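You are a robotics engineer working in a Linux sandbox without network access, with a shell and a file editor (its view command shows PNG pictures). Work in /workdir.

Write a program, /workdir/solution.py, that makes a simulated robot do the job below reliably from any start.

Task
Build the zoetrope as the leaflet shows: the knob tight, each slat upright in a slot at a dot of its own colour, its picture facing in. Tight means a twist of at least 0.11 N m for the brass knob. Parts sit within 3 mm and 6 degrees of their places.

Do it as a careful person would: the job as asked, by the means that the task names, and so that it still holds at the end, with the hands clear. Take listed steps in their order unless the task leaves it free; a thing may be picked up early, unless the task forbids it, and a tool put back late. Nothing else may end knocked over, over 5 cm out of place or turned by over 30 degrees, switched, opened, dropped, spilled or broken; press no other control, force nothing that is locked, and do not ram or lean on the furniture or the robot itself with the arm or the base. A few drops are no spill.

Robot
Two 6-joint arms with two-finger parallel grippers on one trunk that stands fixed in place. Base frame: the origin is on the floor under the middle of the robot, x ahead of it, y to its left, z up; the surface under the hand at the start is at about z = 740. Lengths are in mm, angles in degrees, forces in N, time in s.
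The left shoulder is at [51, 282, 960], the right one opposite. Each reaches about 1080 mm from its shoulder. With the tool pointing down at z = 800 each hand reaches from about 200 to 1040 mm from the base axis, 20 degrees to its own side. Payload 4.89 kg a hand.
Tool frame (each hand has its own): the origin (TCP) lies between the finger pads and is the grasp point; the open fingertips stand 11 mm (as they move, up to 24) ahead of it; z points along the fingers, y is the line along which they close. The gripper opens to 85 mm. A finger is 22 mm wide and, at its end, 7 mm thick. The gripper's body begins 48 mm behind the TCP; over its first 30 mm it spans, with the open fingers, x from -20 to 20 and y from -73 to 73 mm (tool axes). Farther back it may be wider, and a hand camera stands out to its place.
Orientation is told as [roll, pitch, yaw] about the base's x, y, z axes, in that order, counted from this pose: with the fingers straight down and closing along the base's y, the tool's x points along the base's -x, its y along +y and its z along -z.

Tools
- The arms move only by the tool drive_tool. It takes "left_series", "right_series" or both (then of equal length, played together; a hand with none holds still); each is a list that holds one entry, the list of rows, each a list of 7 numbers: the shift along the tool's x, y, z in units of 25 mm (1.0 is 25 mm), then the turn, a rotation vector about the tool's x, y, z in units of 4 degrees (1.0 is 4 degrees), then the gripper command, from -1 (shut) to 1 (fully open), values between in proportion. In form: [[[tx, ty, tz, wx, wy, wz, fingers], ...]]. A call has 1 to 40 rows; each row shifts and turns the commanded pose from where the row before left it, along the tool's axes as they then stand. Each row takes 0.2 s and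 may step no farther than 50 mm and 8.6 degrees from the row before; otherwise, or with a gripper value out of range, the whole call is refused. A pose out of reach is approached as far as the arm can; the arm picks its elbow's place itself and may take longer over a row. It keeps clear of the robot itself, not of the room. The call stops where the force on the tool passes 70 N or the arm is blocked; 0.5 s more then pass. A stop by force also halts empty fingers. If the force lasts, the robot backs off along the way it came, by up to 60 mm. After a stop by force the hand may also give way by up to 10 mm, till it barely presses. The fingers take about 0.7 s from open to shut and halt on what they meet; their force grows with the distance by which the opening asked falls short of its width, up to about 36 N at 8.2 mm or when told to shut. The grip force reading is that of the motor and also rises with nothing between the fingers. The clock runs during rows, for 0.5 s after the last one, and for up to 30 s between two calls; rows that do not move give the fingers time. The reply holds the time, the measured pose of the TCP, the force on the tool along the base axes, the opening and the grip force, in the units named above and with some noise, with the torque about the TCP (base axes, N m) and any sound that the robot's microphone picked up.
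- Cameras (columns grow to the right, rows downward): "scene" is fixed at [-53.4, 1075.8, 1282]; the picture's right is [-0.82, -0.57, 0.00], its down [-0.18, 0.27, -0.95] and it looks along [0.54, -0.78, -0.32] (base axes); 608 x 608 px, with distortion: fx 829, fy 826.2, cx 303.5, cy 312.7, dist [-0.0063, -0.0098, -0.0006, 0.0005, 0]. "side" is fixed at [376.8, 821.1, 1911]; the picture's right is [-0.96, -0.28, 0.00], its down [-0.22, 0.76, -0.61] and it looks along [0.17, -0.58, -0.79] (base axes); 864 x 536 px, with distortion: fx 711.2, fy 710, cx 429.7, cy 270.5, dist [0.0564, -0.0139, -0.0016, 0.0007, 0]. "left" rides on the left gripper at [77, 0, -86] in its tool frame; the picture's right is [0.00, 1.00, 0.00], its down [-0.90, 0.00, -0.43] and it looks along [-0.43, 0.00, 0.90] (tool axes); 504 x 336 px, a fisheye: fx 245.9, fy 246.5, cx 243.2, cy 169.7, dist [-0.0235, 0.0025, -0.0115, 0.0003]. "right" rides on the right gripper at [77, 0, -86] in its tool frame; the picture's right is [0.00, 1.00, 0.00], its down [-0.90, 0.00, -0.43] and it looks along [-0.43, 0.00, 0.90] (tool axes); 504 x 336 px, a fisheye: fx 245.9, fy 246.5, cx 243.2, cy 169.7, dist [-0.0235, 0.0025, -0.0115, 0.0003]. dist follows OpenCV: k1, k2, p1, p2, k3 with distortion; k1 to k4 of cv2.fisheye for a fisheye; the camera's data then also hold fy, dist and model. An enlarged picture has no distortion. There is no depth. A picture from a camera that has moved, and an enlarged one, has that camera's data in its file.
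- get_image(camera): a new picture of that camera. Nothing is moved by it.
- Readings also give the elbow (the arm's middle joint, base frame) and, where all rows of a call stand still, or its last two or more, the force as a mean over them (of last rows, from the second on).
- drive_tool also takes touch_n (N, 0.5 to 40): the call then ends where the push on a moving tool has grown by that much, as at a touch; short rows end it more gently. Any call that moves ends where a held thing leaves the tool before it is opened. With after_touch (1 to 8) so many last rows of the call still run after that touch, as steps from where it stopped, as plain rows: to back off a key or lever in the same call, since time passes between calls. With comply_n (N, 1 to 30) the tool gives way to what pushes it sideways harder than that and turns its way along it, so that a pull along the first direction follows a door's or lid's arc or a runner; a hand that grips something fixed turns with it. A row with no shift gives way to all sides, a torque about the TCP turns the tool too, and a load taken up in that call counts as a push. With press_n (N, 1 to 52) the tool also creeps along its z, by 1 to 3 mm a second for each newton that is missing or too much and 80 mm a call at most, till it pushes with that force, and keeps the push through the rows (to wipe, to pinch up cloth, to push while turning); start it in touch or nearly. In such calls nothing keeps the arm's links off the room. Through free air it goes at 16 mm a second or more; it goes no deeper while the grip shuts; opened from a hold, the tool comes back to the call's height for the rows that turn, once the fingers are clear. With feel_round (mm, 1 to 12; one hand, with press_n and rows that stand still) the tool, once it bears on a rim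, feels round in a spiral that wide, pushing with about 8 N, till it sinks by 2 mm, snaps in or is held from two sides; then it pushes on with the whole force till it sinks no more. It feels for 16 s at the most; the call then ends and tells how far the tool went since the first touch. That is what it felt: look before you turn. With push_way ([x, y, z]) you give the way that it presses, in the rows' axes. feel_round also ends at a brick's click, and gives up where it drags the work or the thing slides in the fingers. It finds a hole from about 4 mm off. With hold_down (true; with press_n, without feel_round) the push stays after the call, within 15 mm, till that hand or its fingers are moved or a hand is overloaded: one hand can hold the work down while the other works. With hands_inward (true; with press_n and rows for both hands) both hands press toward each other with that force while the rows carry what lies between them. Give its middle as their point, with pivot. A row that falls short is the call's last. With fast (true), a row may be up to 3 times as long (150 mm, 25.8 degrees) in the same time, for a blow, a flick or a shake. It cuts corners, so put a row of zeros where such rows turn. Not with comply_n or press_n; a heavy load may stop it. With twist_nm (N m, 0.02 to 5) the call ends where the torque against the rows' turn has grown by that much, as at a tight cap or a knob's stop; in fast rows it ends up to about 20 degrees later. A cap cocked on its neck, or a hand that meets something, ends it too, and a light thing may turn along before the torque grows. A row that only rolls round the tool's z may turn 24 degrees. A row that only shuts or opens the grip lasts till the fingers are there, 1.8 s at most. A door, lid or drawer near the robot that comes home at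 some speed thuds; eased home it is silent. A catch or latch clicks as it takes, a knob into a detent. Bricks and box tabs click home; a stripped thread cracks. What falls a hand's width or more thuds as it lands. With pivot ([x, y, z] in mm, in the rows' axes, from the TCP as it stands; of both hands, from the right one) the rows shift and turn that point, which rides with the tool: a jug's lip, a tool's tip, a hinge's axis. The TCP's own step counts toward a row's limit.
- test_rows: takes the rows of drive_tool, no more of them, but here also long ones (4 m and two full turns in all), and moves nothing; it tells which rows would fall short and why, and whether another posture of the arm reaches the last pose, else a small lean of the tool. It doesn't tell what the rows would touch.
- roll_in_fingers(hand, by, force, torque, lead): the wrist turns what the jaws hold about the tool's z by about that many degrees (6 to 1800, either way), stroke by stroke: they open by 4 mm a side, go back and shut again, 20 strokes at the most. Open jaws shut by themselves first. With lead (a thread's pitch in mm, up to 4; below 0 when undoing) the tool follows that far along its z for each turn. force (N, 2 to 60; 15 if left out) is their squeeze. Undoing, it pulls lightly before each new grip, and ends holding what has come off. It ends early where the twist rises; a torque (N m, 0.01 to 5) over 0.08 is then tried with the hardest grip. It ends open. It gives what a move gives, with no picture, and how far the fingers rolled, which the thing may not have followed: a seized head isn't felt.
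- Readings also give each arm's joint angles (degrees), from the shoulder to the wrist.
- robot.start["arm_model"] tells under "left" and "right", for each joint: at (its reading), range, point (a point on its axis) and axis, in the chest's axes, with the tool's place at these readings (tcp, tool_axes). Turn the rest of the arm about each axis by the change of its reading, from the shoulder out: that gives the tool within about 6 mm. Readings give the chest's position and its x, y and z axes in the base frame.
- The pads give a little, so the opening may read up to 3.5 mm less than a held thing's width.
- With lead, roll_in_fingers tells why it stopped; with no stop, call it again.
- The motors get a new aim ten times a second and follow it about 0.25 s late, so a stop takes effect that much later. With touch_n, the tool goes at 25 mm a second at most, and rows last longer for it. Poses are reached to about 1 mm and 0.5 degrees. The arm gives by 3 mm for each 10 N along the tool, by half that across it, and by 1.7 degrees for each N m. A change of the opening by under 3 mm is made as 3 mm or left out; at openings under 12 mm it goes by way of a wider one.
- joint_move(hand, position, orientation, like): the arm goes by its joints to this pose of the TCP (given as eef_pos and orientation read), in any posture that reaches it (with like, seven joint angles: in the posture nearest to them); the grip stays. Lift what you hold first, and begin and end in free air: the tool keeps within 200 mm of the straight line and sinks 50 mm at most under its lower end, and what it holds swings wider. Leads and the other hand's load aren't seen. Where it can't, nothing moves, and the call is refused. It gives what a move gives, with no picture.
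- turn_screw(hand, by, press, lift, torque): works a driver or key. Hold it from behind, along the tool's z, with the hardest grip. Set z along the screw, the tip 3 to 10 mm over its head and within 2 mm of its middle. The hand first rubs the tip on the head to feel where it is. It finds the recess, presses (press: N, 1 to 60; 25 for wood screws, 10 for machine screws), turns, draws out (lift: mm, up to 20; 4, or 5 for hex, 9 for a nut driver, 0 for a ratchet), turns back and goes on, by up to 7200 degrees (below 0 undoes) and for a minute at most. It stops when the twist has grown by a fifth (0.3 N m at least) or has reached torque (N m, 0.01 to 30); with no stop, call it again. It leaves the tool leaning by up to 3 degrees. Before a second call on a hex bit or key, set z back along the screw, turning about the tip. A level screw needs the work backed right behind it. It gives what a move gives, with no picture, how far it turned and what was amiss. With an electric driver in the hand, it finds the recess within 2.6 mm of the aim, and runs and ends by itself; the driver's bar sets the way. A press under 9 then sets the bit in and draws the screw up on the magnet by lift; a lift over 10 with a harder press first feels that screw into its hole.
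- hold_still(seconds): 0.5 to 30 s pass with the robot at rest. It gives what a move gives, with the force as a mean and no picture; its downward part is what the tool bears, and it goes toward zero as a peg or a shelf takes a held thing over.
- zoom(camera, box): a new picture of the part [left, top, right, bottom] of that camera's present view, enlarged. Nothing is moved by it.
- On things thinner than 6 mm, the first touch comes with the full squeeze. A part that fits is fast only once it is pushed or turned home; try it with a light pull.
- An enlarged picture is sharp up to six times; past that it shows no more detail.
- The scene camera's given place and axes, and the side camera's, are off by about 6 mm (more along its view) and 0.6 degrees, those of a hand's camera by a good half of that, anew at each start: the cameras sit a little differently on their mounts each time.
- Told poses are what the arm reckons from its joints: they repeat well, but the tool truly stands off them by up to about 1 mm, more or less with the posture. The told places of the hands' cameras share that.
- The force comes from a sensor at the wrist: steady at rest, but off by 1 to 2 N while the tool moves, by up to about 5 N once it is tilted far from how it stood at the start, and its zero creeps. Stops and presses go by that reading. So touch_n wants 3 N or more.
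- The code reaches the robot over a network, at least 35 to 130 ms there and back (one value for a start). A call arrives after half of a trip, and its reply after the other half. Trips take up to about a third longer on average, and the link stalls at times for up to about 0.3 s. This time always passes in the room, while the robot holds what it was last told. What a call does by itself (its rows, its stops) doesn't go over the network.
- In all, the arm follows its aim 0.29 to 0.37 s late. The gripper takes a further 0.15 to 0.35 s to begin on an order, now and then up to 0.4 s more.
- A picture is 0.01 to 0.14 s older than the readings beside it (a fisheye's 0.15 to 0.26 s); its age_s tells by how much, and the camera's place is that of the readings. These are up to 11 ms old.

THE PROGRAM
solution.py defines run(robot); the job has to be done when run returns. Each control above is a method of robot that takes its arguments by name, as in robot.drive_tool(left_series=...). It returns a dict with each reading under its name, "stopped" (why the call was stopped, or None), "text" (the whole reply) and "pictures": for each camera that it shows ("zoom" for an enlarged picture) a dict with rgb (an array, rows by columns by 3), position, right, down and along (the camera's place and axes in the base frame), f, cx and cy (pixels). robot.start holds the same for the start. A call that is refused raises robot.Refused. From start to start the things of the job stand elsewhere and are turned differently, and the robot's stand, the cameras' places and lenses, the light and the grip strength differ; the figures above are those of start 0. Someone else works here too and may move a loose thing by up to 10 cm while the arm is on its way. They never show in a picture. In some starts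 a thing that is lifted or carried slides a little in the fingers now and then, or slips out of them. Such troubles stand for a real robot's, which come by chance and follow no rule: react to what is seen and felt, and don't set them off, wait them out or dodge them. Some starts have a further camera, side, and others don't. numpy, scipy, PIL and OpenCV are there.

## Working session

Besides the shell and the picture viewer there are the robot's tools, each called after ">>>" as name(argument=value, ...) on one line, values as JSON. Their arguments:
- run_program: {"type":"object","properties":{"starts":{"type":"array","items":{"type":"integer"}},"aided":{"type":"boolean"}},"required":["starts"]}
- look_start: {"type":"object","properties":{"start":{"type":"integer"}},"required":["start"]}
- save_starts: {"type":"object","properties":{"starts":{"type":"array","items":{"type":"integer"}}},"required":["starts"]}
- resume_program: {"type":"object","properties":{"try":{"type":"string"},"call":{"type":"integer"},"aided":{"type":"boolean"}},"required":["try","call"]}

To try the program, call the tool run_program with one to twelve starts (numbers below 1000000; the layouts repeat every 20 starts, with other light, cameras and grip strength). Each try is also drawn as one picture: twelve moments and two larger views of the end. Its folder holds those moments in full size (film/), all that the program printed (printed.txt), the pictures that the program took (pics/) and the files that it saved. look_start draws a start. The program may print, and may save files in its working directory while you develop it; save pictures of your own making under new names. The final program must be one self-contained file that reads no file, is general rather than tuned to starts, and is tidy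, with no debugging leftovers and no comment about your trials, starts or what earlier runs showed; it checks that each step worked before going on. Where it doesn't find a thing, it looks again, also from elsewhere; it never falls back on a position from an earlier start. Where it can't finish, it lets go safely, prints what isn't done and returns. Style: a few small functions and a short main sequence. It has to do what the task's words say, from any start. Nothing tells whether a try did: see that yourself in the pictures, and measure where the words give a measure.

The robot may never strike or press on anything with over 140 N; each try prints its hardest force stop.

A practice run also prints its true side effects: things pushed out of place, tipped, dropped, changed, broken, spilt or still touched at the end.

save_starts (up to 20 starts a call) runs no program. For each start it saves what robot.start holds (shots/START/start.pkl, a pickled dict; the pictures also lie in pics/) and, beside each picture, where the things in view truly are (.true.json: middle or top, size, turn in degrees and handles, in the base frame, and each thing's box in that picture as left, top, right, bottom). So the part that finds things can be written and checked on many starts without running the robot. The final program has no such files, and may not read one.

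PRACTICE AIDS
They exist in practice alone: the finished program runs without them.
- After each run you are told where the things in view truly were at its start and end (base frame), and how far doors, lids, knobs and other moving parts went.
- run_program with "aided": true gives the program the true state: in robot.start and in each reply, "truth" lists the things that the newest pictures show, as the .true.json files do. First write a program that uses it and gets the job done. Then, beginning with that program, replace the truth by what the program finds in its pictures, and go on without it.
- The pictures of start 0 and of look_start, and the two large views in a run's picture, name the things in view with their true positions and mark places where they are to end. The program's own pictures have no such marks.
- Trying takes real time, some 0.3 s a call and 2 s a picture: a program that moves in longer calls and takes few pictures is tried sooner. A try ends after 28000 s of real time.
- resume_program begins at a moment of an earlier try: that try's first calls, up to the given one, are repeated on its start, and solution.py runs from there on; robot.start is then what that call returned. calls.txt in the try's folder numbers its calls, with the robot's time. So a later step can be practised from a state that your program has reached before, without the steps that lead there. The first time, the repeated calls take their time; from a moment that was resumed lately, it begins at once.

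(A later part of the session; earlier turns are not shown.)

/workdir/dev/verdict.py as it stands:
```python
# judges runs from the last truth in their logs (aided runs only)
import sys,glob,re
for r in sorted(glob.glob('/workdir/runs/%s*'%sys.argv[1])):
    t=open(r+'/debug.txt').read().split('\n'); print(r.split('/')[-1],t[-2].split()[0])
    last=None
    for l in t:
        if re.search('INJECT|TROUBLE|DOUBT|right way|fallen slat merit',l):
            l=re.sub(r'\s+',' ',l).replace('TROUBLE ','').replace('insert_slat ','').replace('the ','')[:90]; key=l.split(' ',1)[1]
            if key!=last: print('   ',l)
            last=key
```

>>> run_program(starts=[61,63,64,65,66,68,69,70,72,73,74,77], aided=true)

```text
start 61: the program ran to its end; ended at 2595 s after 1272 calls; force stops 0; side effects: none; picture: runs/023_start61/film.png
truly, at the start (base frame, mm): brass collar middle [818.0, -99.0, 758.0], turned -159.0 degrees; ball bearing middle [575.0, 200.0, 760.0], turned -90.0 degrees; ball bearing middle [575.0, 262.0, 760.0], turned -90.0 degrees; thick nylon washer middle [575.0, 322.0, 760.0], turned -90.0 degrees; black drum disc middle [714.0, -345.0, 770.0], turned -92.0 degrees; red slat middle [805.0, 211.0, 788.0], turned -90.0 degrees; orange slat middle [575.0, -162.0, 788.0], turned -90.0 degrees; yellow slat middle [715.0, 277.0, 788.0], turned -90.0 degrees; green slat middle [575.0, -360.0, 788.0], turned -90.0 degrees; blue slat middle [805.0, 343.0, 788.0], turned -90.0 degrees; purple slat middle [715.0, 145.0, 788.0], turned -90.0 degrees; red slat middle [575.0, -228.0, 788.0], turned -90.0 degrees; orange slat middle [715.0, 343.0, 788.0], turned -90.0 degrees; yellow slat middle [805.0, 277.0, 788.0], turned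 -90.0 degrees; green slat middle [715.0, 211.0, 788.0], turned -90.0 degrees; blue slat middle [805.0, 145.0, 788.0], turned -90.0 degrees
truly, at the end (base frame, mm): brass collar middle [690.0, -11.0, 784.0], turned -147.0 degrees; ball bearing middle [690.0, -11.0, 797.0], turned -106.0 degrees; ball bearing middle [690.0, -10.0, 828.0], turned -122.0 degrees; thick nylon washer middle [690.0, -10.0, 837.0], turned -119.0 degrees; black drum disc middle [691.0, -11.0, 812.0], turned -31.0 degrees; red slat middle [731.0, 57.0, 840.0], turned -31.0 degrees; orange slat middle [759.0, 28.0, 841.0], turned -61.0 degrees; yellow slat middle [642.0, -327.0, 788.0], turned 90.0 degrees; green slat middle [601.0, 300.0, 757.0], turned 83.0 degrees; blue slat middle [653.0, 58.0, 840.0], turned 29.0 degrees; purple slat middle [576.0, -41.0, 755.0], turned -120.0 degrees; red slat middle [642.0, -185.0, 788.0], turned 90.0 degrees; orange slat middle [642.0, -256.0, 788.0], turned 90.0 degrees; yellow slat middle [769.0, -11.0, 841.0], turned -91.0 degrees; green slat middle [758.0, -50.0, 842.0], turned -121.0 degrees; blue slat middle [729.0, -78.0, 842.0], turned -151.0 degrees
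Not done: gave up at slot 11

start 63: the program ran to its end; ended at 2236 s after 1094 calls; force stops 0; side effects: none; picture: runs/023_start63/film.png
truly, at the start (base frame, mm): brass collar middle [524.0, -208.0, 758.0], turned 11.0 degrees; ball bearing middle [525.0, 100.0, 760.0], turned -90.0 degrees; ball bearing middle [525.0, 162.0, 760.0], turned -90.0 degrees; thick nylon washer middle [525.0, 222.0, 760.0], turned -90.0 degrees; black drum disc middle [688.0, -448.0, 770.0], turned -54.0 degrees; red slat middle [755.0, 111.0, 788.0], turned -90.0 degrees; orange slat middle [525.0, -262.0, 788.0], turned -90.0 degrees; yellow slat middle [665.0, 177.0, 788.0], turned -90.0 degrees; green slat middle [525.0, -460.0, 788.0], turned -90.0 degrees; blue slat middle [755.0, 243.0, 788.0], turned -90.0 degrees; purple slat middle [665.0, 45.0, 788.0], turned -90.0 degrees; red slat middle [525.0, -328.0, 788.0], turned -90.0 degrees; orange slat middle [665.0, 243.0, 788.0], turned -90.0 degrees; yellow slat middle [755.0, 177.0, 788.0], turned -90.0 degrees; green slat middle [665.0, 111.0, 788.0], turned -90.0 degrees; blue slat middle [755.0, 45.0, 788.0], turned -90.0 degrees
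truly, at the end (base frame, mm): brass collar middle [640.0, -109.0, 784.0], turned -57.0 degrees; ball bearing middle [640.0, -110.0, 797.0], turned -103.0 degrees; ball bearing middle [640.0, -110.0, 828.0], turned -106.0 degrees; thick nylon washer middle [640.0, -110.0, 837.0], turned -104.0 degrees; black drum disc middle [640.0, -110.0, 812.0], turned 47.0 degrees; red slat middle [585.0, -58.0, 841.0], turned 47.0 degrees; orange slat middle [662.0, -184.0, 841.0], turned -163.0 degrees; yellow slat middle [623.0, -184.0, 841.0], turned 167.0 degrees; green slat middle [694.0, -52.0, 841.0], turned -43.0 degrees; blue slat middle [567.0, -132.0, 841.0], turned 107.0 degrees; purple slat middle [716.0, -128.0, 841.0], turned -103.0 degrees; red slat middle [697.0, -163.0, 841.0], turned -133.0 degrees; orange slat middle [618.0, -35.0, 841.0], turned 17.0 degrees; yellow slat middle [658.0, -34.0, 841.0], turned -13.0 degrees; green slat middle [587.0, -166.0, 841.0], turned 137.0 degrees; blue slat middle [715.0, -88.0, 841.0], turned -73.0 degrees
The zoetrope is built.

start 64: the program ran to its end; ended at 2545 s after 1306 calls; force stops 0; side effects: none; picture: runs/023_start64/film.png
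truly, at the start (base frame, mm): brass collar middle [381.0, -48.0, 758.0], turned 112.0 degrees; ball bearing middle [475.0, 100.0, 760.0], turned -90.0 degrees; ball bearing middle [475.0, 162.0, 760.0], turned -90.0 degrees; thick nylon washer middle [475.0, 222.0, 760.0], turned -90.0 degrees; black drum disc middle [665.0, -398.0, 772.0], turned 60.0 degrees; red slat middle [705.0, 111.0, 788.0], turned -90.0 degrees; orange slat middle [475.0, -262.0, 788.0], turned -90.0 degrees; yellow slat middle [615.0, 177.0, 788.0], turned -90.0 degrees; green slat middle [475.0, -460.0, 788.0], turned -90.0 degrees; blue slat middle [705.0, 243.0, 788.0], turned -90.0 degrees; purple slat middle [615.0, 45.0, 788.0], turned -90.0 degrees; red slat middle [475.0, -328.0, 788.0], turned -90.0 degrees; orange slat middle [615.0, 243.0, 788.0], turned -90.0 degrees; yellow slat middle [705.0, 177.0, 788.0], turned -90.0 degrees; green slat middle [615.0, 111.0, 788.0], turned -90.0 degrees; blue slat middle [705.0, 45.0, 788.0], turned -90.0 degrees
truly, at the end (base frame, mm): brass collar middle [591.0, -111.0, 784.0], turned 172.0 degrees; ball bearing middle [591.0, -111.0, 827.0], turned -104.0 degrees; ball bearing middle [591.0, -111.0, 797.0], turned -104.0 degrees; thick nylon washer middle [591.0, -111.0, 836.0], turned -104.0 degrees; black drum disc middle [591.0, -111.0, 812.0], turned 90.0 degrees; red slat middle [705.0, 111.0, 788.0], turned -90.0 degrees; orange slat middle [475.0, -262.0, 788.0], turned -90.0 degrees; yellow slat middle [615.0, 177.0, 788.0], turned -90.0 degrees; green slat middle [475.0, -460.0, 788.0], turned -90.0 degrees; blue slat middle [705.0, 243.0, 788.0], turned -90.0 degrees; purple slat middle [615.0, 45.0, 788.0], turned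 -90.0 degrees; red slat middle [475.0, -328.0, 788.0], turned -90.0 degrees; orange slat middle [615.0, 243.0, 788.0], turned -90.0 degrees; yellow slat middle [705.0, 177.0, 788.0], turned -90.0 degrees; green slat middle [615.0, 111.0, 788.0], turned -90.0 degrees; blue slat middle [705.0, 45.0, 788.0], turned -90.0 degrees
Checking whether it fell on to the spindle: the collar slipped out of the fingers
Checking whether it fell on to the spindle: the knob slipped out of the fingers
Checking whether it fell on to the spindle: the knob slipped out of the fingers
Checking whether it fell on to the spindle: the knob slipped out of the fingers
Not done: the knob is not on the spindle, so the later steps were left out

start 65: the program ran to its end; ended at 1818 s after 846 calls; force stops 0; side effects: none; picture: runs/023_start65/film.png
truly, at the start (base frame, mm): brass collar middle [656.0, 74.0, 758.0], turned 175.0 degrees; ball bearing middle [675.0, 200.0, 760.0], turned -90.0 degrees; ball bearing middle [675.0, 262.0, 760.0], turned -90.0 degrees; thick nylon washer middle [675.0, 322.0, 760.0], turned -90.0 degrees; black drum disc middle [792.0, -190.0, 771.0], turned 180.0 degrees; red slat middle [905.0, 211.0, 788.0], turned -90.0 degrees; orange slat middle [675.0, -162.0, 788.0], turned -90.0 degrees; yellow slat middle [815.0, 277.0, 788.0], turned -90.0 degrees; green slat middle [675.0, -360.0, 788.0], turned -90.0 degrees; blue slat middle [905.0, 343.0, 788.0], turned -90.0 degrees; purple slat middle [815.0, 145.0, 788.0], turned -90.0 degrees; red slat middle [675.0, -228.0, 788.0], turned -90.0 degrees; orange slat middle [815.0, 343.0, 788.0], turned -90.0 degrees; yellow slat middle [905.0, 277.0, 788.0], turned -90.0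 degrees; green slat middle [815.0, 211.0, 788.0], turned -90.0 degrees; blue slat middle [905.0, 145.0, 788.0], turned -90.0 degrees
truly, at the end (base frame, mm): brass collar middle [790.0, -10.0, 784.0], turned 173.0 degrees; ball bearing middle [790.0, -10.0, 797.0], turned -91.0 degrees; ball bearing middle [790.0, -10.0, 828.0], turned -108.0 degrees; thick nylon washer middle [790.0, -10.0, 837.0], turned -109.0 degrees; black drum disc middle [790.0, -10.0, 812.0], turned 0.0 degrees; red slat middle [866.0, 78.0, 766.0], turned -96.0 degrees; orange slat middle [662.0, -127.0, 757.0], turned -84.0 degrees; yellow slat middle [722.0, -48.0, 840.0], turned 120.0 degrees; green slat middle [712.0, -9.0, 840.0], turned 89.0 degrees; blue slat middle [621.0, -21.0, 750.0], turned -94.0 degrees; purple slat middle [815.0, 145.0, 788.0], turned -90.0 degrees; red slat middle [790.0, -87.0, 841.0], turned 180.0 degrees; orange slat middle [750.0, -77.0, 841.0], turned 150.0 degrees; yellow slat middle [905.0, 277.0, 788.0], turned -90.0 degrees; green slat middle [815.0, 211.0, 788.0], turned -90.0 degrees; blue slat middle [721.0, 30.0, 840.0], turned 60.0 degrees
Not done: gave up at slot 6

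start 66: the program ran to its end; ended at 2828 s after 1367 calls; force stops 0; side effects: none; picture: runs/023_start66/film.png
truly, at the start (base frame, mm): brass collar middle [828.0, 33.0, 758.0], turned 104.0 degrees; ball bearing middle [575.0, 200.0, 760.0], turned -90.0 degrees; ball bearing middle [575.0, 262.0, 760.0], turned -90.0 degrees; thick nylon washer middle [575.0, 322.0, 760.0], turned -90.0 degrees; black drum disc middle [721.0, -372.0, 768.0], turned 67.0 degrees; red slat middle [805.0, 211.0, 788.0], turned -90.0 degrees; orange slat middle [575.0, -162.0, 788.0], turned -90.0 degrees; yellow slat middle [715.0, 277.0, 788.0], turned -90.0 degrees; green slat middle [575.0, -360.0, 788.0], turned -90.0 degrees; blue slat middle [805.0, 343.0, 788.0], turned -90.0 degrees; purple slat middle [715.0, 145.0, 788.0], turned -90.0 degrees; red slat middle [575.0, -228.0, 788.0], turned -90.0 degrees; orange slat middle [715.0, 343.0, 788.0], turned -90.0 degrees; yellow slat middle [805.0, 277.0, 788.0], turned -90.0 degrees; green slat middle [715.0, 211.0, 788.0], turned -90.0 degrees; blue slat middle [805.0, 145.0, 788.0], turned -90.0 degrees
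truly, at the end (base frame, mm): ball bearing middle [690.0, -10.0, 828.0], turned 106.0 degrees; ball bearing middle [690.0, -10.0, 797.0], turned -120.0 degrees; thick nylon washer middle [690.0, -10.0, 837.0], turned -137.0 degrees; black drum disc middle [690.0, -10.0, 812.0], turned 104.0 degrees; red slat middle [614.0, -29.0, 841.0], turned 104.0 degrees; orange slat middle [616.0, 12.0, 841.0], turned 74.0 degrees; yellow slat middle [637.0, 45.0, 841.0], turned 44.0 degrees; green slat middle [709.0, -84.0, 841.0], turned -166.0 degrees; blue slat middle [711.0, 63.0, 840.0], turned -16.0 degrees; purple slat middle [747.0, 45.0, 840.0], turned -46.0 degrees; red slat middle [764.0, 9.0, 841.0], turned -76.0 degrees; orange slat middle [765.0, -31.0, 841.0], turned -106.0 degrees; yellow slat middle [746.0, -67.0, 841.0], turned -136.0 degrees; green slat middle [671.0, 67.0, 841.0], turned 14.0 degrees; blue slat middle [668.0, -87.0, 841.0], turned 164.0 degrees; purple slat middle [633.0, -65.0, 841.0], turned 134.0 degrees
Checking whether it fell on to the spindle: the bearing slipped out of the fingers
The zoetrope is built.

start 68: the program ran to its end; ended at 2694 s after 1338 calls; force stops 0; side effects: none; picture: runs/023_start68/film.png
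truly, at the start (base frame, mm): brass collar middle [791.0, 184.0, 758.0], turned 151.0 degrees; ball bearing middle [525.0, 200.0, 760.0], turned -90.0 degrees; ball bearing middle [525.0, 262.0, 760.0], turned -90.0 degrees; thick nylon washer middle [525.0, 322.0, 760.0], turned -90.0 degrees; black drum disc middle [648.0, -229.0, 772.0], turned -103.0 degrees; red slat middle [755.0, 211.0, 788.0], turned -90.0 degrees; orange slat middle [525.0, -162.0, 788.0], turned -90.0 degrees; yellow slat middle [665.0, 277.0, 788.0], turned -90.0 degrees; green slat middle [525.0, -360.0, 788.0], turned -90.0 degrees; blue slat middle [755.0, 343.0, 788.0], turned -90.0 degrees; purple slat middle [665.0, 145.0, 788.0], turned -90.0 degrees; red slat middle [525.0, -228.0, 788.0], turned -90.0 degrees; orange slat middle [665.0, 343.0, 788.0], turned -90.0 degrees; yellow slat middle [755.0, 277.0, 788.0], turned -90.0 degrees; green slat middle [665.0, 211.0, 788.0], turned -90.0 degrees; blue slat middle [755.0, 145.0, 788.0], turned -90.0 degrees
truly, at the end (base frame, mm): brass collar middle [641.0, -10.0, 784.0], turned 114.0 degrees; ball bearing middle [641.0, -10.0, 797.0], turned -104.0 degrees; ball bearing middle [641.0, -10.0, 828.0], turned -122.0 degrees; thick nylon washer middle [641.0, -10.0, 837.0], turned -125.0 degrees; black drum disc middle [641.0, -10.0, 812.0], turned -74.0 degrees; red slat middle [714.0, 11.0, 842.0], turned -74.0 degrees; orange slat middle [547.0, 232.0, 750.0], turned 91.0 degrees; yellow slat middle [697.0, -63.0, 842.0], turned -134.0 degrees; green slat middle [663.0, -83.0, 842.0], turned -164.0 degrees; blue slat middle [755.0, 343.0, 788.0], turned -90.0 degrees; purple slat middle [587.0, -66.0, 841.0], turned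 136.0 degrees; red slat middle [566.0, -326.0, 757.0], turned 77.0 degrees; orange slat middle [717.0, -29.0, 842.0], turned -104.0 degrees; yellow slat middle [593.0, 306.0, 788.0], turned 90.0 degrees; green slat middle [621.0, 31.0, 803.0], turned -60.0 degrees; blue slat middle [622.0, -86.0, 841.0], turned 166.0 degrees
While putting a part back: the right hand did not get to [485.  64. 975.]
Not done: gave up at slot 9

start 69: the program ran to its end; ended at 1534 s after 745 calls; force stops 0; side effects: none; picture: runs/023_start69/film.png
truly, at the start (base frame, mm): brass collar middle [664.0, 279.0, 758.0], turned -115.0 degrees; ball bearing middle [475.0, 150.0, 760.0], turned -90.0 degrees; ball bearing middle [475.0, 212.0, 760.0], turned -90.0 degrees; thick nylon washer middle [475.0, 272.0, 760.0], turned -90.0 degrees; black drum disc middle [664.0, -277.0, 772.0], turned 96.0 degrees; red slat middle [705.0, 161.0, 788.0], turned -90.0 degrees; orange slat middle [475.0, -212.0, 788.0], turned -90.0 degrees; yellow slat middle [615.0, 227.0, 788.0], turned -90.0 degrees; green slat middle [475.0, -410.0, 788.0], turned -90.0 degrees; blue slat middle [705.0, 293.0, 788.0], turned -90.0 degrees; purple slat middle [615.0, 95.0, 788.0], turned -90.0 degrees; red slat middle [475.0, -278.0, 788.0], turned -90.0 degrees; orange slat middle [615.0, 293.0, 788.0], turned -90.0 degrees; yellow slat middle [705.0, 227.0, 788.0], turned -90.0 degrees; green slat middle [615.0, 161.0, 788.0], turned -90.0 degrees; blue slat middle [705.0, 95.0, 788.0], turned -90.0 degrees
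truly, at the end (base frame, mm): brass collar middle [590.0, -60.0, 784.0], turned -141.0 degrees; ball bearing middle [590.0, -60.0, 797.0], turned -106.0 degrees; ball bearing middle [590.0, -60.0, 828.0], turned -105.0 degrees; thick nylon washer middle [590.0, -60.0, 837.0], turned -117.0 degrees; black drum disc middle [590.0, -60.0, 812.0], turned 103.0 degrees; red slat middle [666.0, -42.0, 841.0], turned -77.0 degrees; orange slat middle [665.0, -83.0, 841.0], turned -107.0 degrees; yellow slat middle [645.0, -118.0, 840.0], turned -137.0 degrees; green slat middle [475.0, -410.0, 788.0], turned -90.0 degrees; blue slat middle [705.0, 293.0, 788.0], turned -90.0 degrees; purple slat middle [556.0, -82.0, 809.0], turned -165.0 degrees; red slat middle [475.0, -278.0, 788.0], turned -90.0 degrees; orange slat middle [715.0, -156.0, 750.0], turned -57.0 degrees; yellow slat middle [705.0, 227.0, 788.0], turned -90.0 degrees; green slat middle [515.0, -303.0, 757.0], turned 78.0 degrees; blue slat middle [515.0, -373.0, 757.0], turned 76.0 degrees
Not done: gave up at slot 5

start 70: the program ran to its end; ended at 2458 s after 1261 calls; force stops 0; side effects: none; picture: runs/023_start70/film.png
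truly, at the start (base frame, mm): brass collar middle [823.0, 68.0, 758.0], turned -124.0 degrees; ball bearing middle [625.0, 150.0, 760.0], turned -90.0 degrees; ball bearing middle [625.0, 212.0, 760.0], turned -90.0 degrees; thick nylon washer middle [625.0, 272.0, 760.0], turned -90.0 degrees; black drum disc middle [830.0, -232.0, 770.0], turned -88.0 degrees; red slat middle [855.0, 161.0, 788.0], turned -90.0 degrees; orange slat middle [625.0, -212.0, 788.0], turned -90.0 degrees; yellow slat middle [765.0, 227.0, 788.0], turned -90.0 degrees; green slat middle [625.0, -410.0, 788.0], turned -90.0 degrees; blue slat middle [855.0, 293.0, 788.0], turned -90.0 degrees; purple slat middle [765.0, 95.0, 788.0], turned -90.0 degrees; red slat middle [625.0, -278.0, 788.0], turned -90.0 degrees; orange slat middle [765.0, 293.0, 788.0], turned -90.0 degrees; yellow slat middle [855.0, 227.0, 788.0], turned -90.0 degrees; green slat middle [765.0, 161.0, 788.0], turned -90.0 degrees; blue slat middle [855.0, 95.0, 788.0], turned -90.0 degrees
truly, at the end (base frame, mm): brass collar middle [740.0, -60.0, 784.0], turned -156.0 degrees; ball bearing middle [740.0, -60.0, 797.0], turned -104.0 degrees; ball bearing middle [740.0, -60.0, 828.0], turned -118.0 degrees; thick nylon washer middle [740.0, -60.0, 837.0], turned -124.0 degrees; black drum disc middle [740.0, -60.0, 812.0], turned -138.0 degrees; red slat middle [792.0, -119.0, 841.0], turned -138.0 degrees; orange slat middle [756.0, -138.0, 841.0], turned -168.0 degrees; yellow slat middle [765.0, 14.0, 841.0], turned -18.0 degrees; green slat middle [680.0, -113.0, 841.0], turned 132.0 degrees; blue slat middle [664.0, -76.0, 841.0], turned 102.0 degrees; purple slat middle [666.0, -35.0, 841.0], turned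 71.0 degrees; red slat middle [688.0, -2.0, 841.0], turned 42.0 degrees; orange slat middle [725.0, 17.0, 841.0], turned 12.0 degrees; yellow slat middle [716.0, -134.0, 841.0], turned 162.0 degrees; green slat middle [849.0, -12.0, 750.0], turned -140.0 degrees; blue slat middle [855.0, 95.0, 788.0], turned -90.0 degrees
Not done: gave up at slot 9

start 72: the program ran to its end; ended at 2436 s after 1206 calls; force stops 0; side effects: none; picture: runs/023_start72/film.png
truly, at the start (base frame, mm): brass collar middle [837.0, 138.0, 758.0], turned 166.0 degrees; ball bearing middle [675.0, 250.0, 760.0], turned -90.0 degrees; ball bearing middle [675.0, 312.0, 760.0], turned -90.0 degrees; thick nylon washer middle [675.0, 372.0, 760.0], turned -90.0 degrees; black drum disc middle [912.0, -248.0, 771.0], turned -1.0 degrees; red slat middle [905.0, 261.0, 788.0], turned -90.0 degrees; orange slat middle [675.0, -112.0, 788.0], turned -90.0 degrees; yellow slat middle [815.0, 327.0, 788.0], turned -90.0 degrees; green slat middle [675.0, -310.0, 788.0], turned -90.0 degrees; blue slat middle [905.0, 393.0, 788.0], turned -90.0 degrees; purple slat middle [815.0, 195.0, 788.0], turned -90.0 degrees; red slat middle [675.0, -178.0, 788.0], turned -90.0 degrees; orange slat middle [815.0, 393.0, 788.0], turned -90.0 degrees; yellow slat middle [905.0, 327.0, 788.0], turned -90.0 degrees; green slat middle [815.0, 261.0, 788.0], turned -90.0 degrees; blue slat middle [905.0, 195.0, 788.0], turned -90.0 degrees
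truly, at the end (base frame, mm): brass collar middle [790.0, 40.0, 784.0], turned -122.0 degrees; ball bearing middle [791.0, 40.0, 797.0], turned -105.0 degrees; ball bearing middle [791.0, 40.0, 828.0], turned -105.0 degrees; thick nylon washer middle [790.0, 40.0, 837.0], turned -108.0 degrees; black drum disc middle [791.0, 40.0, 812.0], turned -22.0 degrees; red slat middle [820.0, 112.0, 841.0], turned -22.0 degrees; orange slat middle [727.0, -9.0, 840.0], turned 128.0 degrees; yellow slat middle [866.0, 50.0, 842.0], turned -82.0 degrees; green slat middle [864.0, 9.0, 842.0], turned -112.0 degrees; blue slat middle [838.0, -22.0, 842.0], turned -142.0 degrees; purple slat middle [815.0, 195.0, 788.0], turned -90.0 degrees; red slat middle [761.0, -32.0, 841.0], turned 158.0 degrees; orange slat middle [852.0, 87.0, 841.0], turned -52.0 degrees; yellow slat middle [711.0, 29.0, 840.0], turned 98.0 degrees; green slat middle [716.0, 70.0, 840.0], turned 68.0 degrees; blue slat middle [848.0, 7.0, 841.0], turned -97.0 degrees
Not done: gave up at slot 10

start 73: the program ran to its end; ended at 2413 s after 1179 calls; force stops 0; side effects: none; picture: runs/023_start73/film.png
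truly, at the start (base frame, mm): brass collar middle [734.0, 115.0, 758.0], turned 82.0 degrees; ball bearing middle [475.0, 150.0, 760.0], turned -90.0 degrees; ball bearing middle [475.0, 212.0, 760.0], turned -90.0 degrees; thick nylon washer middle [475.0, 272.0, 760.0], turned -90.0 degrees; black drum disc middle [673.0, -298.0, 772.0], turned -12.0 degrees; red slat middle [705.0, 161.0, 788.0], turned -90.0 degrees; orange slat middle [475.0, -212.0, 788.0], turned -90.0 degrees; yellow slat middle [615.0, 227.0, 788.0], turned -90.0 degrees; green slat middle [475.0, -410.0, 788.0], turned -90.0 degrees; blue slat middle [705.0, 293.0, 788.0], turned -90.0 degrees; purple slat middle [615.0, 95.0, 788.0], turned -90.0 degrees; red slat middle [475.0, -278.0, 788.0], turned -90.0 degrees; orange slat middle [615.0, 293.0, 788.0], turned -90.0 degrees; yellow slat middle [705.0, 227.0, 788.0], turned -90.0 degrees; green slat middle [615.0, 161.0, 788.0], turned -90.0 degrees; blue slat middle [705.0, 95.0, 788.0], turned -90.0 degrees
truly, at the end (base frame, mm): brass collar middle [590.0, -60.0, 784.0], turned 47.0 degrees; ball bearing middle [590.0, -60.0, 797.0], turned -105.0 degrees; ball bearing middle [590.0, -60.0, 828.0], turned -106.0 degrees; thick nylon washer middle [590.0, -60.0, 837.0], turned -124.0 degrees; black drum disc middle [590.0, -60.0, 812.0], turned -1.0 degrees; red slat middle [400.0, -108.0, 750.0], turned 137.0 degrees; orange slat middle [631.0, 7.0, 841.0], turned -31.0 degrees; yellow slat middle [615.0, 227.0, 788.0], turned -90.0 degrees; green slat middle [669.0, -61.0, 841.0], turned -91.0 degrees; blue slat middle [658.0, -100.0, 840.0], turned -121.0 degrees; purple slat middle [615.0, 95.0, 788.0], turned -90.0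 degrees; red slat middle [589.0, -140.0, 840.0], turned 179.0 degrees; orange slat middle [665.0, 96.0, 757.0], turned -141.0 degrees; yellow slat middle [658.0, -22.0, 841.0], turned -61.0 degrees; green slat middle [642.0, 106.0, 756.0], turned 177.0 degrees; blue slat middle [708.0, 95.0, 788.0], turned -90.0 degrees
Not done: gave up at slot 7

start 74: the program ran to its end; ended at 2503 s after 1290 calls; force stops 0; side effects: none; picture: runs/023_start74/film.png
truly, at the start (base frame, mm): brass collar middle [554.0, 343.0, 758.0], turned -178.0 degrees; ball bearing middle [525.0, 150.0, 760.0], turned -90.0 degrees; ball bearing middle [525.0, 212.0, 760.0], turned -90.0 degrees; thick nylon washer middle [525.0, 272.0, 760.0], turned -90.0 degrees; black drum disc middle [690.0, -340.0, 772.0], turned 165.0 degrees; red slat middle [755.0, 161.0, 788.0], turned -90.0 degrees; orange slat middle [525.0, -212.0, 788.0], turned -90.0 degrees; yellow slat middle [665.0, 227.0, 788.0], turned -90.0 degrees; green slat middle [525.0, -410.0, 788.0], turned -90.0 degrees; blue slat middle [755.0, 293.0, 788.0], turned -90.0 degrees; purple slat middle [665.0, 95.0, 788.0], turned -90.0 degrees; red slat middle [525.0, -278.0, 788.0], turned -90.0 degrees; orange slat middle [665.0, 293.0, 788.0], turned -90.0 degrees; yellow slat middle [755.0, 227.0, 788.0], turned -90.0 degrees; green slat middle [665.0, 161.0, 788.0], turned -90.0 degrees; blue slat middle [755.0, 95.0, 788.0], turned -90.0 degrees
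truly, at the end (base frame, mm): brass collar middle [640.0, -60.0, 784.0], turned 154.0 degrees; ball bearing middle [640.0, -60.0, 828.0], turned -107.0 degrees; ball bearing middle [640.0, -60.0, 797.0], turned -105.0 degrees; thick nylon washer middle [640.0, -60.0, 837.0], turned -126.0 degrees; black drum disc middle [640.0, -60.0, 812.0], turned 177.0 degrees; red slat middle [645.0, 18.0, 841.0], turned -3.0 degrees; orange slat middle [683.0, 5.0, 841.0], turned -33.0 degrees; yellow slat middle [572.0, -94.0, 841.0], turned 117.0 degrees; green slat middle [562.0, -55.0, 841.0], turned 87.0 degrees; blue slat middle [707.0, -103.0, 841.0], turned -123.0 degrees; purple slat middle [676.0, -129.0, 841.0], turned -153.0 degrees; red slat middle [636.0, -138.0, 841.0], turned 177.0 degrees; orange slat middle [597.0, -125.0, 841.0], turned 147.0 degrees; yellow slat middle [711.0, -24.0, 841.0], turned -63.0 degrees; green slat middle [720.0, -64.0, 841.0], turned -93.0 degrees; blue slat middle [500.0, 6.0, 750.0], turned -26.0 degrees
Not done: gave up at slot 10

start 77: the program ran to its end; ended at 2228 s after 1056 calls; force stops 0; side effects: none; picture: runs/023_start77/film.png
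truly, at the start (base frame, mm): brass collar middle [753.0, 247.0, 758.0], turned -109.0 degrees; ball bearing middle [575.0, 250.0, 760.0], turned -90.0 degrees; ball bearing middle [575.0, 312.0, 760.0], turned -90.0 degrees; thick nylon washer middle [575.0, 372.0, 760.0], turned -90.0 degrees; black drum disc middle [794.0, -149.0, 771.0], turned 103.0 degrees; red slat middle [805.0, 261.0, 788.0], turned -90.0 degrees; orange slat middle [575.0, -112.0, 788.0], turned -90.0 degrees; yellow slat middle [715.0, 327.0, 788.0], turned -90.0 degrees; green slat middle [575.0, -310.0, 788.0], turned -90.0 degrees; blue slat middle [805.0, 393.0, 788.0], turned -90.0 degrees; purple slat middle [715.0, 195.0, 788.0], turned -90.0 degrees; red slat middle [575.0, -178.0, 788.0], turned -90.0 degrees; orange slat middle [715.0, 393.0, 788.0], turned -90.0 degrees; yellow slat middle [805.0, 327.0, 788.0], turned -90.0 degrees; green slat middle [715.0, 261.0, 788.0], turned -90.0 degrees; blue slat middle [805.0, 195.0, 788.0], turned -90.0 degrees
truly, at the end (base frame, mm): brass collar middle [690.0, 40.0, 784.0], turned -123.0 degrees; ball bearing middle [690.0, 40.0, 797.0], turned -106.0 degrees; ball bearing middle [690.0, 40.0, 828.0], turned -106.0 degrees; thick nylon washer middle [690.0, 40.0, 837.0], turned -109.0 degrees; black drum disc middle [690.0, 40.0, 812.0], turned 73.0 degrees; red slat middle [617.0, 62.0, 841.0], turned 73.0 degrees; orange slat middle [637.0, 97.0, 841.0], turned 43.0 degrees; yellow slat middle [709.0, -36.0, 841.0], turned -167.0 degrees; green slat middle [713.0, 117.0, 841.0], turned -17.0 degrees; blue slat middle [747.0, 93.0, 841.0], turned -47.0 degrees; purple slat middle [715.0, 195.0, 788.0], turned -90.0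 degrees; red slat middle [765.0, 18.0, 841.0], turned -107.0 degrees; orange slat middle [744.0, -17.0, 841.0], turned -137.0 degrees; yellow slat middle [673.0, 116.0, 841.0], turned 13.0 degrees; green slat middle [668.0, -35.0, 841.0], turned 163.0 degrees; blue slat middle [651.0, 55.0, 803.0], turned -20.0 degrees
Not done: gave up at slot 10
```

```bash
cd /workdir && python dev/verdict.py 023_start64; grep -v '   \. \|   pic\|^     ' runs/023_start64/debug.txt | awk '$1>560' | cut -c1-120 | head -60
```

```text
023_start64 2544.8
    201.7 thread collar is not where it was seen
    327.6 thread collar is not on spindle
    730.3 set_knob knob is not on spindle
    989.9 set_knob knob did not go into its place
    1277.1 set_knob knob is not on spindle
    1484.5 set_knob knob did not go into its place
    2540.1 set_knob knob is not on spindle
561.8 confirm bearing [475.31 100.38 759.35] 1.0 
570.8 measure bearing [475.12 100.28 760.74] tilt 0.0 1.0
570.8 take bearing merit 6.4 of 22
570.8 grasp [475.12 100.28 778.14] yaw -15.7 lean 0.0 width 30.0
587.1 HELD gripped ball bearing off [ 0.04 -0.13 -0.26] tilt 0 gap 28.7
590.9 HELD lifted ball bearing off [-0.49 -0.19  0.64] tilt 0 gap 28.7
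601.6 sunk bearing (0.0, 0.0, 0) 13.37 of 33.0 moved [ 0.26 -0.11]
613.5 felt top 16.39 True
616.6 pressed bearing -0.51 [-10.9   9.3  49.6]
622.1 spindle left [ 590.67 -110.35  853.21] 1.0
626.6 confirm washer [473.28 222.56 764.18] 0.98 
635.6 measure washer [474.88 222.26 761.07] tilt 0.0 0.98
635.6 take washer merit 6.7 of 22
635.6 grasp [474.88 222.26 779.33] yaw -13.47 lean 0.0 width 24.0
650.8 HELD gripped thick nylon washer off [-0.18 -0.29  0.07] tilt 0 gap 23.1
654.7 HELD lifted thick nylon washer off [0.03 0.17 1.07] tilt 0 gap 23.1
665.1 sunk washer (0.0, 0.0, 0) 19.24 of 24.0 moved [-0.08 -0.11]
678.0 felt top -0.41 True
683.5 spindle left [ 590.55 -110.46  853.21] 1.0
687.4 confirm knob [538.49  66.48 760.49] 0.99 
696.4 measure knob [539.09  66.63 759.13] tilt 0.0 0.93
696.4 take knob merit 6.5 of 22
696.4 grasp [539.09  66.63 774.34] yaw -28.9 lean 0.0 width 29.0
728.6 felt top -5.01 False
730.3 TROUBLE set_knob the knob is not on the spindle
773.3 survey 
773.3 strays 
787.7 spindle left [ 590.86 -110.24  853.21] 1.0
791.4 confirm knob [543.69  10.29 763.83] 0.99 
800.4 measure knob [544.83   9.97 760.38] tilt 0.0 0.98
800.4 take knob merit 1.6 of 9
800.4 grasp [544.83   9.97 775.59] yaw -45.76 lean 0.0 width 29.0
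828.1 sunk knob (0.0, 0.0, 0) -1.53 of 9 moved [0.83 0.89]
836.3 sunk knob (-2.2, 0.0, 0) -1.33 of 9 moved [ 0.63 -0.01]
844.3 sunk knob (0.0, -2.2, 0) -1.23 of 9 moved [ 0.33 -0.1 ]
852.2 sunk knob (0.0, 2.2, 0) -1.13 of 9 moved [-0.08 -0.11]
860.1 sunk knob (2.2, 0.0, 0) -1.03 of 9 moved [ 0.22 -0.2 ]
868.0 sunk knob (-2.2, -2.2, 0) -1.13 of 9 moved [0.23 0.1 ]
876.0 sunk knob (-2.2, 2.2, 0) -1.03 of 9 moved [ 0.13 -0.01]
883.9 sunk knob (2.2, -2.2, 0) -1.13 of 9 moved [ 0.12 -0.3 ]
891.8 sunk knob (2.2, 2.2, 0) -1.03 of 9 moved [ 0.22 -0.51]
899.7 sunk knob (-4.4, 0.0, 0) -1.13 of 9 moved [0.33 0.09]
907.7 sunk knob (0.0, -4.4, 0) -1.23 of 9 moved [ 0.63 -0.1 ]
915.8 sunk knob (0.0, 4.4, 0) -1.13 of 9 moved [ 0.32 -0.41]
924.1 sunk knob (4.4, 0.0, 0) -1.03 of 9 moved [-0.28 -0.  ]
932.1 sunk knob (-4.4, -2.2, 0) -0.93 of 9 moved [ 0.04 -0.3 ]
940.0 sunk knob (-4.4, 2.2, 0) -1.13 of 9 moved [ 0.13 -0.51]
947.9 sunk knob (-2.2, -4.4, 0) -1.03 of 9 moved [ 0.03 -0.5 ]
955.9 sunk knob (-2.2, 4.4, 0) -0.93 of 9 moved [ 0.53 -0.02]
964.0 sunk knob (2.2, -4.4, 0) -0.93 of 9 moved [ 0.92 -0.1 ]
972.0 sunk knob (2.2, 4.4, 0) -0.93 of 9 moved [-0.08 -0.41]
980.0 sunk knob (4.4, -2.2, 0) -1.03 of 9 moved [ 0.32 -0.1 ]
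988.0 sunk knob (4.4, 2.2, 0) -1.03 of 9 moved [-0.18 -0.31]
989.9 TROUBLE set_knob the knob did not go into its place
1012.0 spindle left [ 590.72 -110.44  853.21] 1.0
1015.7 confirm knob [545.85  12.07 763.59] 0.98 
1024.7 measure knob [547.23  11.8  760.93] tilt 0.0 0.98
1024.7 take knob merit -0.0 of 4
1024.7 grasp [547.23  11.8  776.14] yaw -45.86 lean 0.0 width 29.0
1051.0 sunk knob (0.0, 0.0, 0) -2.57 of 9 moved [-0.13 -0.29]
```

```bash
cd /workdir && for s in 61 65 69 70 72 74 77; do python dev/verdict.py 023_start$s | grep -v 'right way' | cut -c1-80; done
```

```text
023_start61 2594.7
    1217.8 INJECT drop red slat [618.2 -67.4 975. ] filled 6
    1267.5 red slat slipped out of fingers
    1305.6 red slat is not where it was seen
    1326.3 take red fallen slat merit 4.3 of 24
    1396.3 take red fallen slat merit 1.4 of 2
    1648.5 INJECT drop green slat [ 601.7 -220.7 976.1] filled 9
    1698.6 green slat slipped out of fingers
    1743.6 green slat is not where it was seen
    1762.3 take green fallen slat merit 4.3 of 34
    1855.8 take green fallen slat merit 1.4 of 2
    2051.9 INJECT drop purple slat [693.2 72.7 975. ] filled 11
    2101.9 purple slat slipped out of fingers
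    2143.4 purple slat is not where it was seen
    2175.5 take purple fallen slat merit -3.2 of 8
    2252.8 take purple fallen slat merit 1.4 of 2
    2279.0 INJECT drop purple fallen slat [555.4 13.1 994.6] filled 11
    2330.0 purple fallen slat slipped out of fingers
    2352.1 take purple fallen slat merit -5.7 of 1
    2410.5 fingers missed purple fallen slat
    2456.3 right hand has no way to take purple fallen slat
023_start65 1818.2
    938.1 INJECT drop orange slat [ 701.7 -145. 974.6] filled 1
    988.2 orange slat slipped out of fingers
    1034.1 orange slat is not where it was seen
    1308.6 INJECT drop blue slat [723.7 30.4 975.3] filled 4
    1359.8 blue slat slipped out of fingers
    1404.9 blue slat is not where it was seen
    1586.1 INJECT drop red slat [812.2 93.6 975.8] filled 6
    1637.1 red slat slipped out of fingers
    1667.2 left hand has no way to take red fallen slat
023_start69 1533.9
    875.4 INJECT drop orange slat [665.6 -81.8 975.6] filled 1
    924.7 orange slat slipped out of fingers
    971.2 orange slat is not where it was seen
    1277.3 INJECT drop purple slat [ 534.3 -112.3 974.6] filled 5
    1327.0 purple slat slipped out of fingers
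    1385.1 right hand has no way to take purple fallen slat
023_start70 2458.4
    918.1 orange slat slipped out of fingers
    962.6 orange fallen slat is not where it was seen
    980.9 orange slat is not where it was seen
    1047.3 INJECT drop orange slat [794.8 37.3 974. ] filled 1
    1093.8 orange slat slipped out of fingers
    1143.2 orange fallen slat is not where it was seen
    1165.8 orange slat is not where it was seen
    1581.8 INJECT drop red slat [ 680.4 -211.3 974.7] filled 6
    1629.5 red slat slipped out of fingers
    1660.1 red slat is not where it was seen
    1689.9 take red fallen slat merit -0.9 of 12
    1756.7 take red fallen slat merit 1.4 of 2
    1877.2 orange slat is not where it was seen
    1976.1 take orange fallen slat merit -6.9 of 1
    2053.6 take orange fallen slat merit 1.4 of 2
    2223.6 DOUBTFUL slot 2 0.12
    2277.7 INJECT drop green slat [794.8 20.8 975.2] filled 9
    2324.9 green slat slipped out of fingers
    2347.1 right hand has no way to take green fallen slat
023_start72 2435.8
    843.8 INJECT drop red slat [753.3 108.5 974.8] filled 0
    893.4 red slat slipped out of fingers
    937.2 red slat is not where it was seen
    1253.7 INJECT drop blue slat [797.8 -17.6 975.5] filled 4
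    1304.5 blue slat slipped out of fingers
    1329.6 blue slat is not where it was seen
    1548.6 take red fallen slat merit 4.1 of 37
    1623.6 take red fallen slat merit 1.6 of 2
    1865.6 INJECT drop green slat [799.4 219. 973.2] filled 9
    1913.7 green slat slipped out of fingers
    1954.3 green slat is not where it was seen
    1968.4 take green fallen slat merit 4.0 of 38
    2068.8 take green fallen slat merit 1.3 of 2
    2235.8 blue fallen slat is not where it was seen
    2353.7 left hand has no way to take green slat
023_start74 2502.6
    834.4 INJECT drop orange slat [673.1 148.7 974.7] filled 1
    880.3 orange slat slipped out of fingers
    932.0 orange slat is not where it was seen
    1140.0 INJECT drop blue slat [726.7 -21.6 974.1] filled 4
    1187.0 blue slat slipped out of fingers
    1213.3 blue slat is not where it was seen
    1479.5 take orange fallen slat merit -2.4 of 1
    1548.4 take orange fallen slat merit 1.3 of 2
    1570.2 fingers missed orange fallen slat
    1583.9 take orange fallen slat merit 3.4 of 45
    1657.9 take orange fallen slat merit 1.5 of 2
    1883.0 blue slat is not where it was seen
    1968.2 take blue fallen slat merit 3.9 of 19
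    2038.7 take blue fallen slat merit 1.5 of 2
    2061.4 fingers missed blue fallen slat
    2077.9 blue fallen slat is not where it was seen
    2210.9 take blue fallen slat merit 0.4 of 16
    2281.2 blue fallen slat slipped out of fingers
    2312.4 blue slat is not where it was seen
    2330.2 take blue fallen slat merit 2.6 of 22
    2393.0 blue fallen slat slipped out of fingers
    2421.0 take blue fallen slat merit -4.5 of 2
    2445.2 INJECT drop blue fallen slat [480. 14.6 908.8] filled 
    2491.9 blue fallen slat slipped out of fingers
023_start77 2227.6
    890.0 INJECT drop orange slat [666.7 205.9 973.8] filled 1
    938.2 orange slat slipped out of fingers
    1003.1 orange slat is not where it was seen
    1489.5 INJECT drop yellow slat [708.8 -37. 973.3] filled 8
    1539.2 yellow slat slipped out of fingers
    1583.7 yellow fallen slat is not where it was seen
    1742.7 INJECT drop blue slat [666.4 24.9 973.3] filled 10
    1791.2 blue slat slipped out of fingers
    1841.5 blue fallen slat is not where it was seen
    1873.6 blue slat is not where it was seen
    1897.2 blue fallen slat is not where it was seen
```

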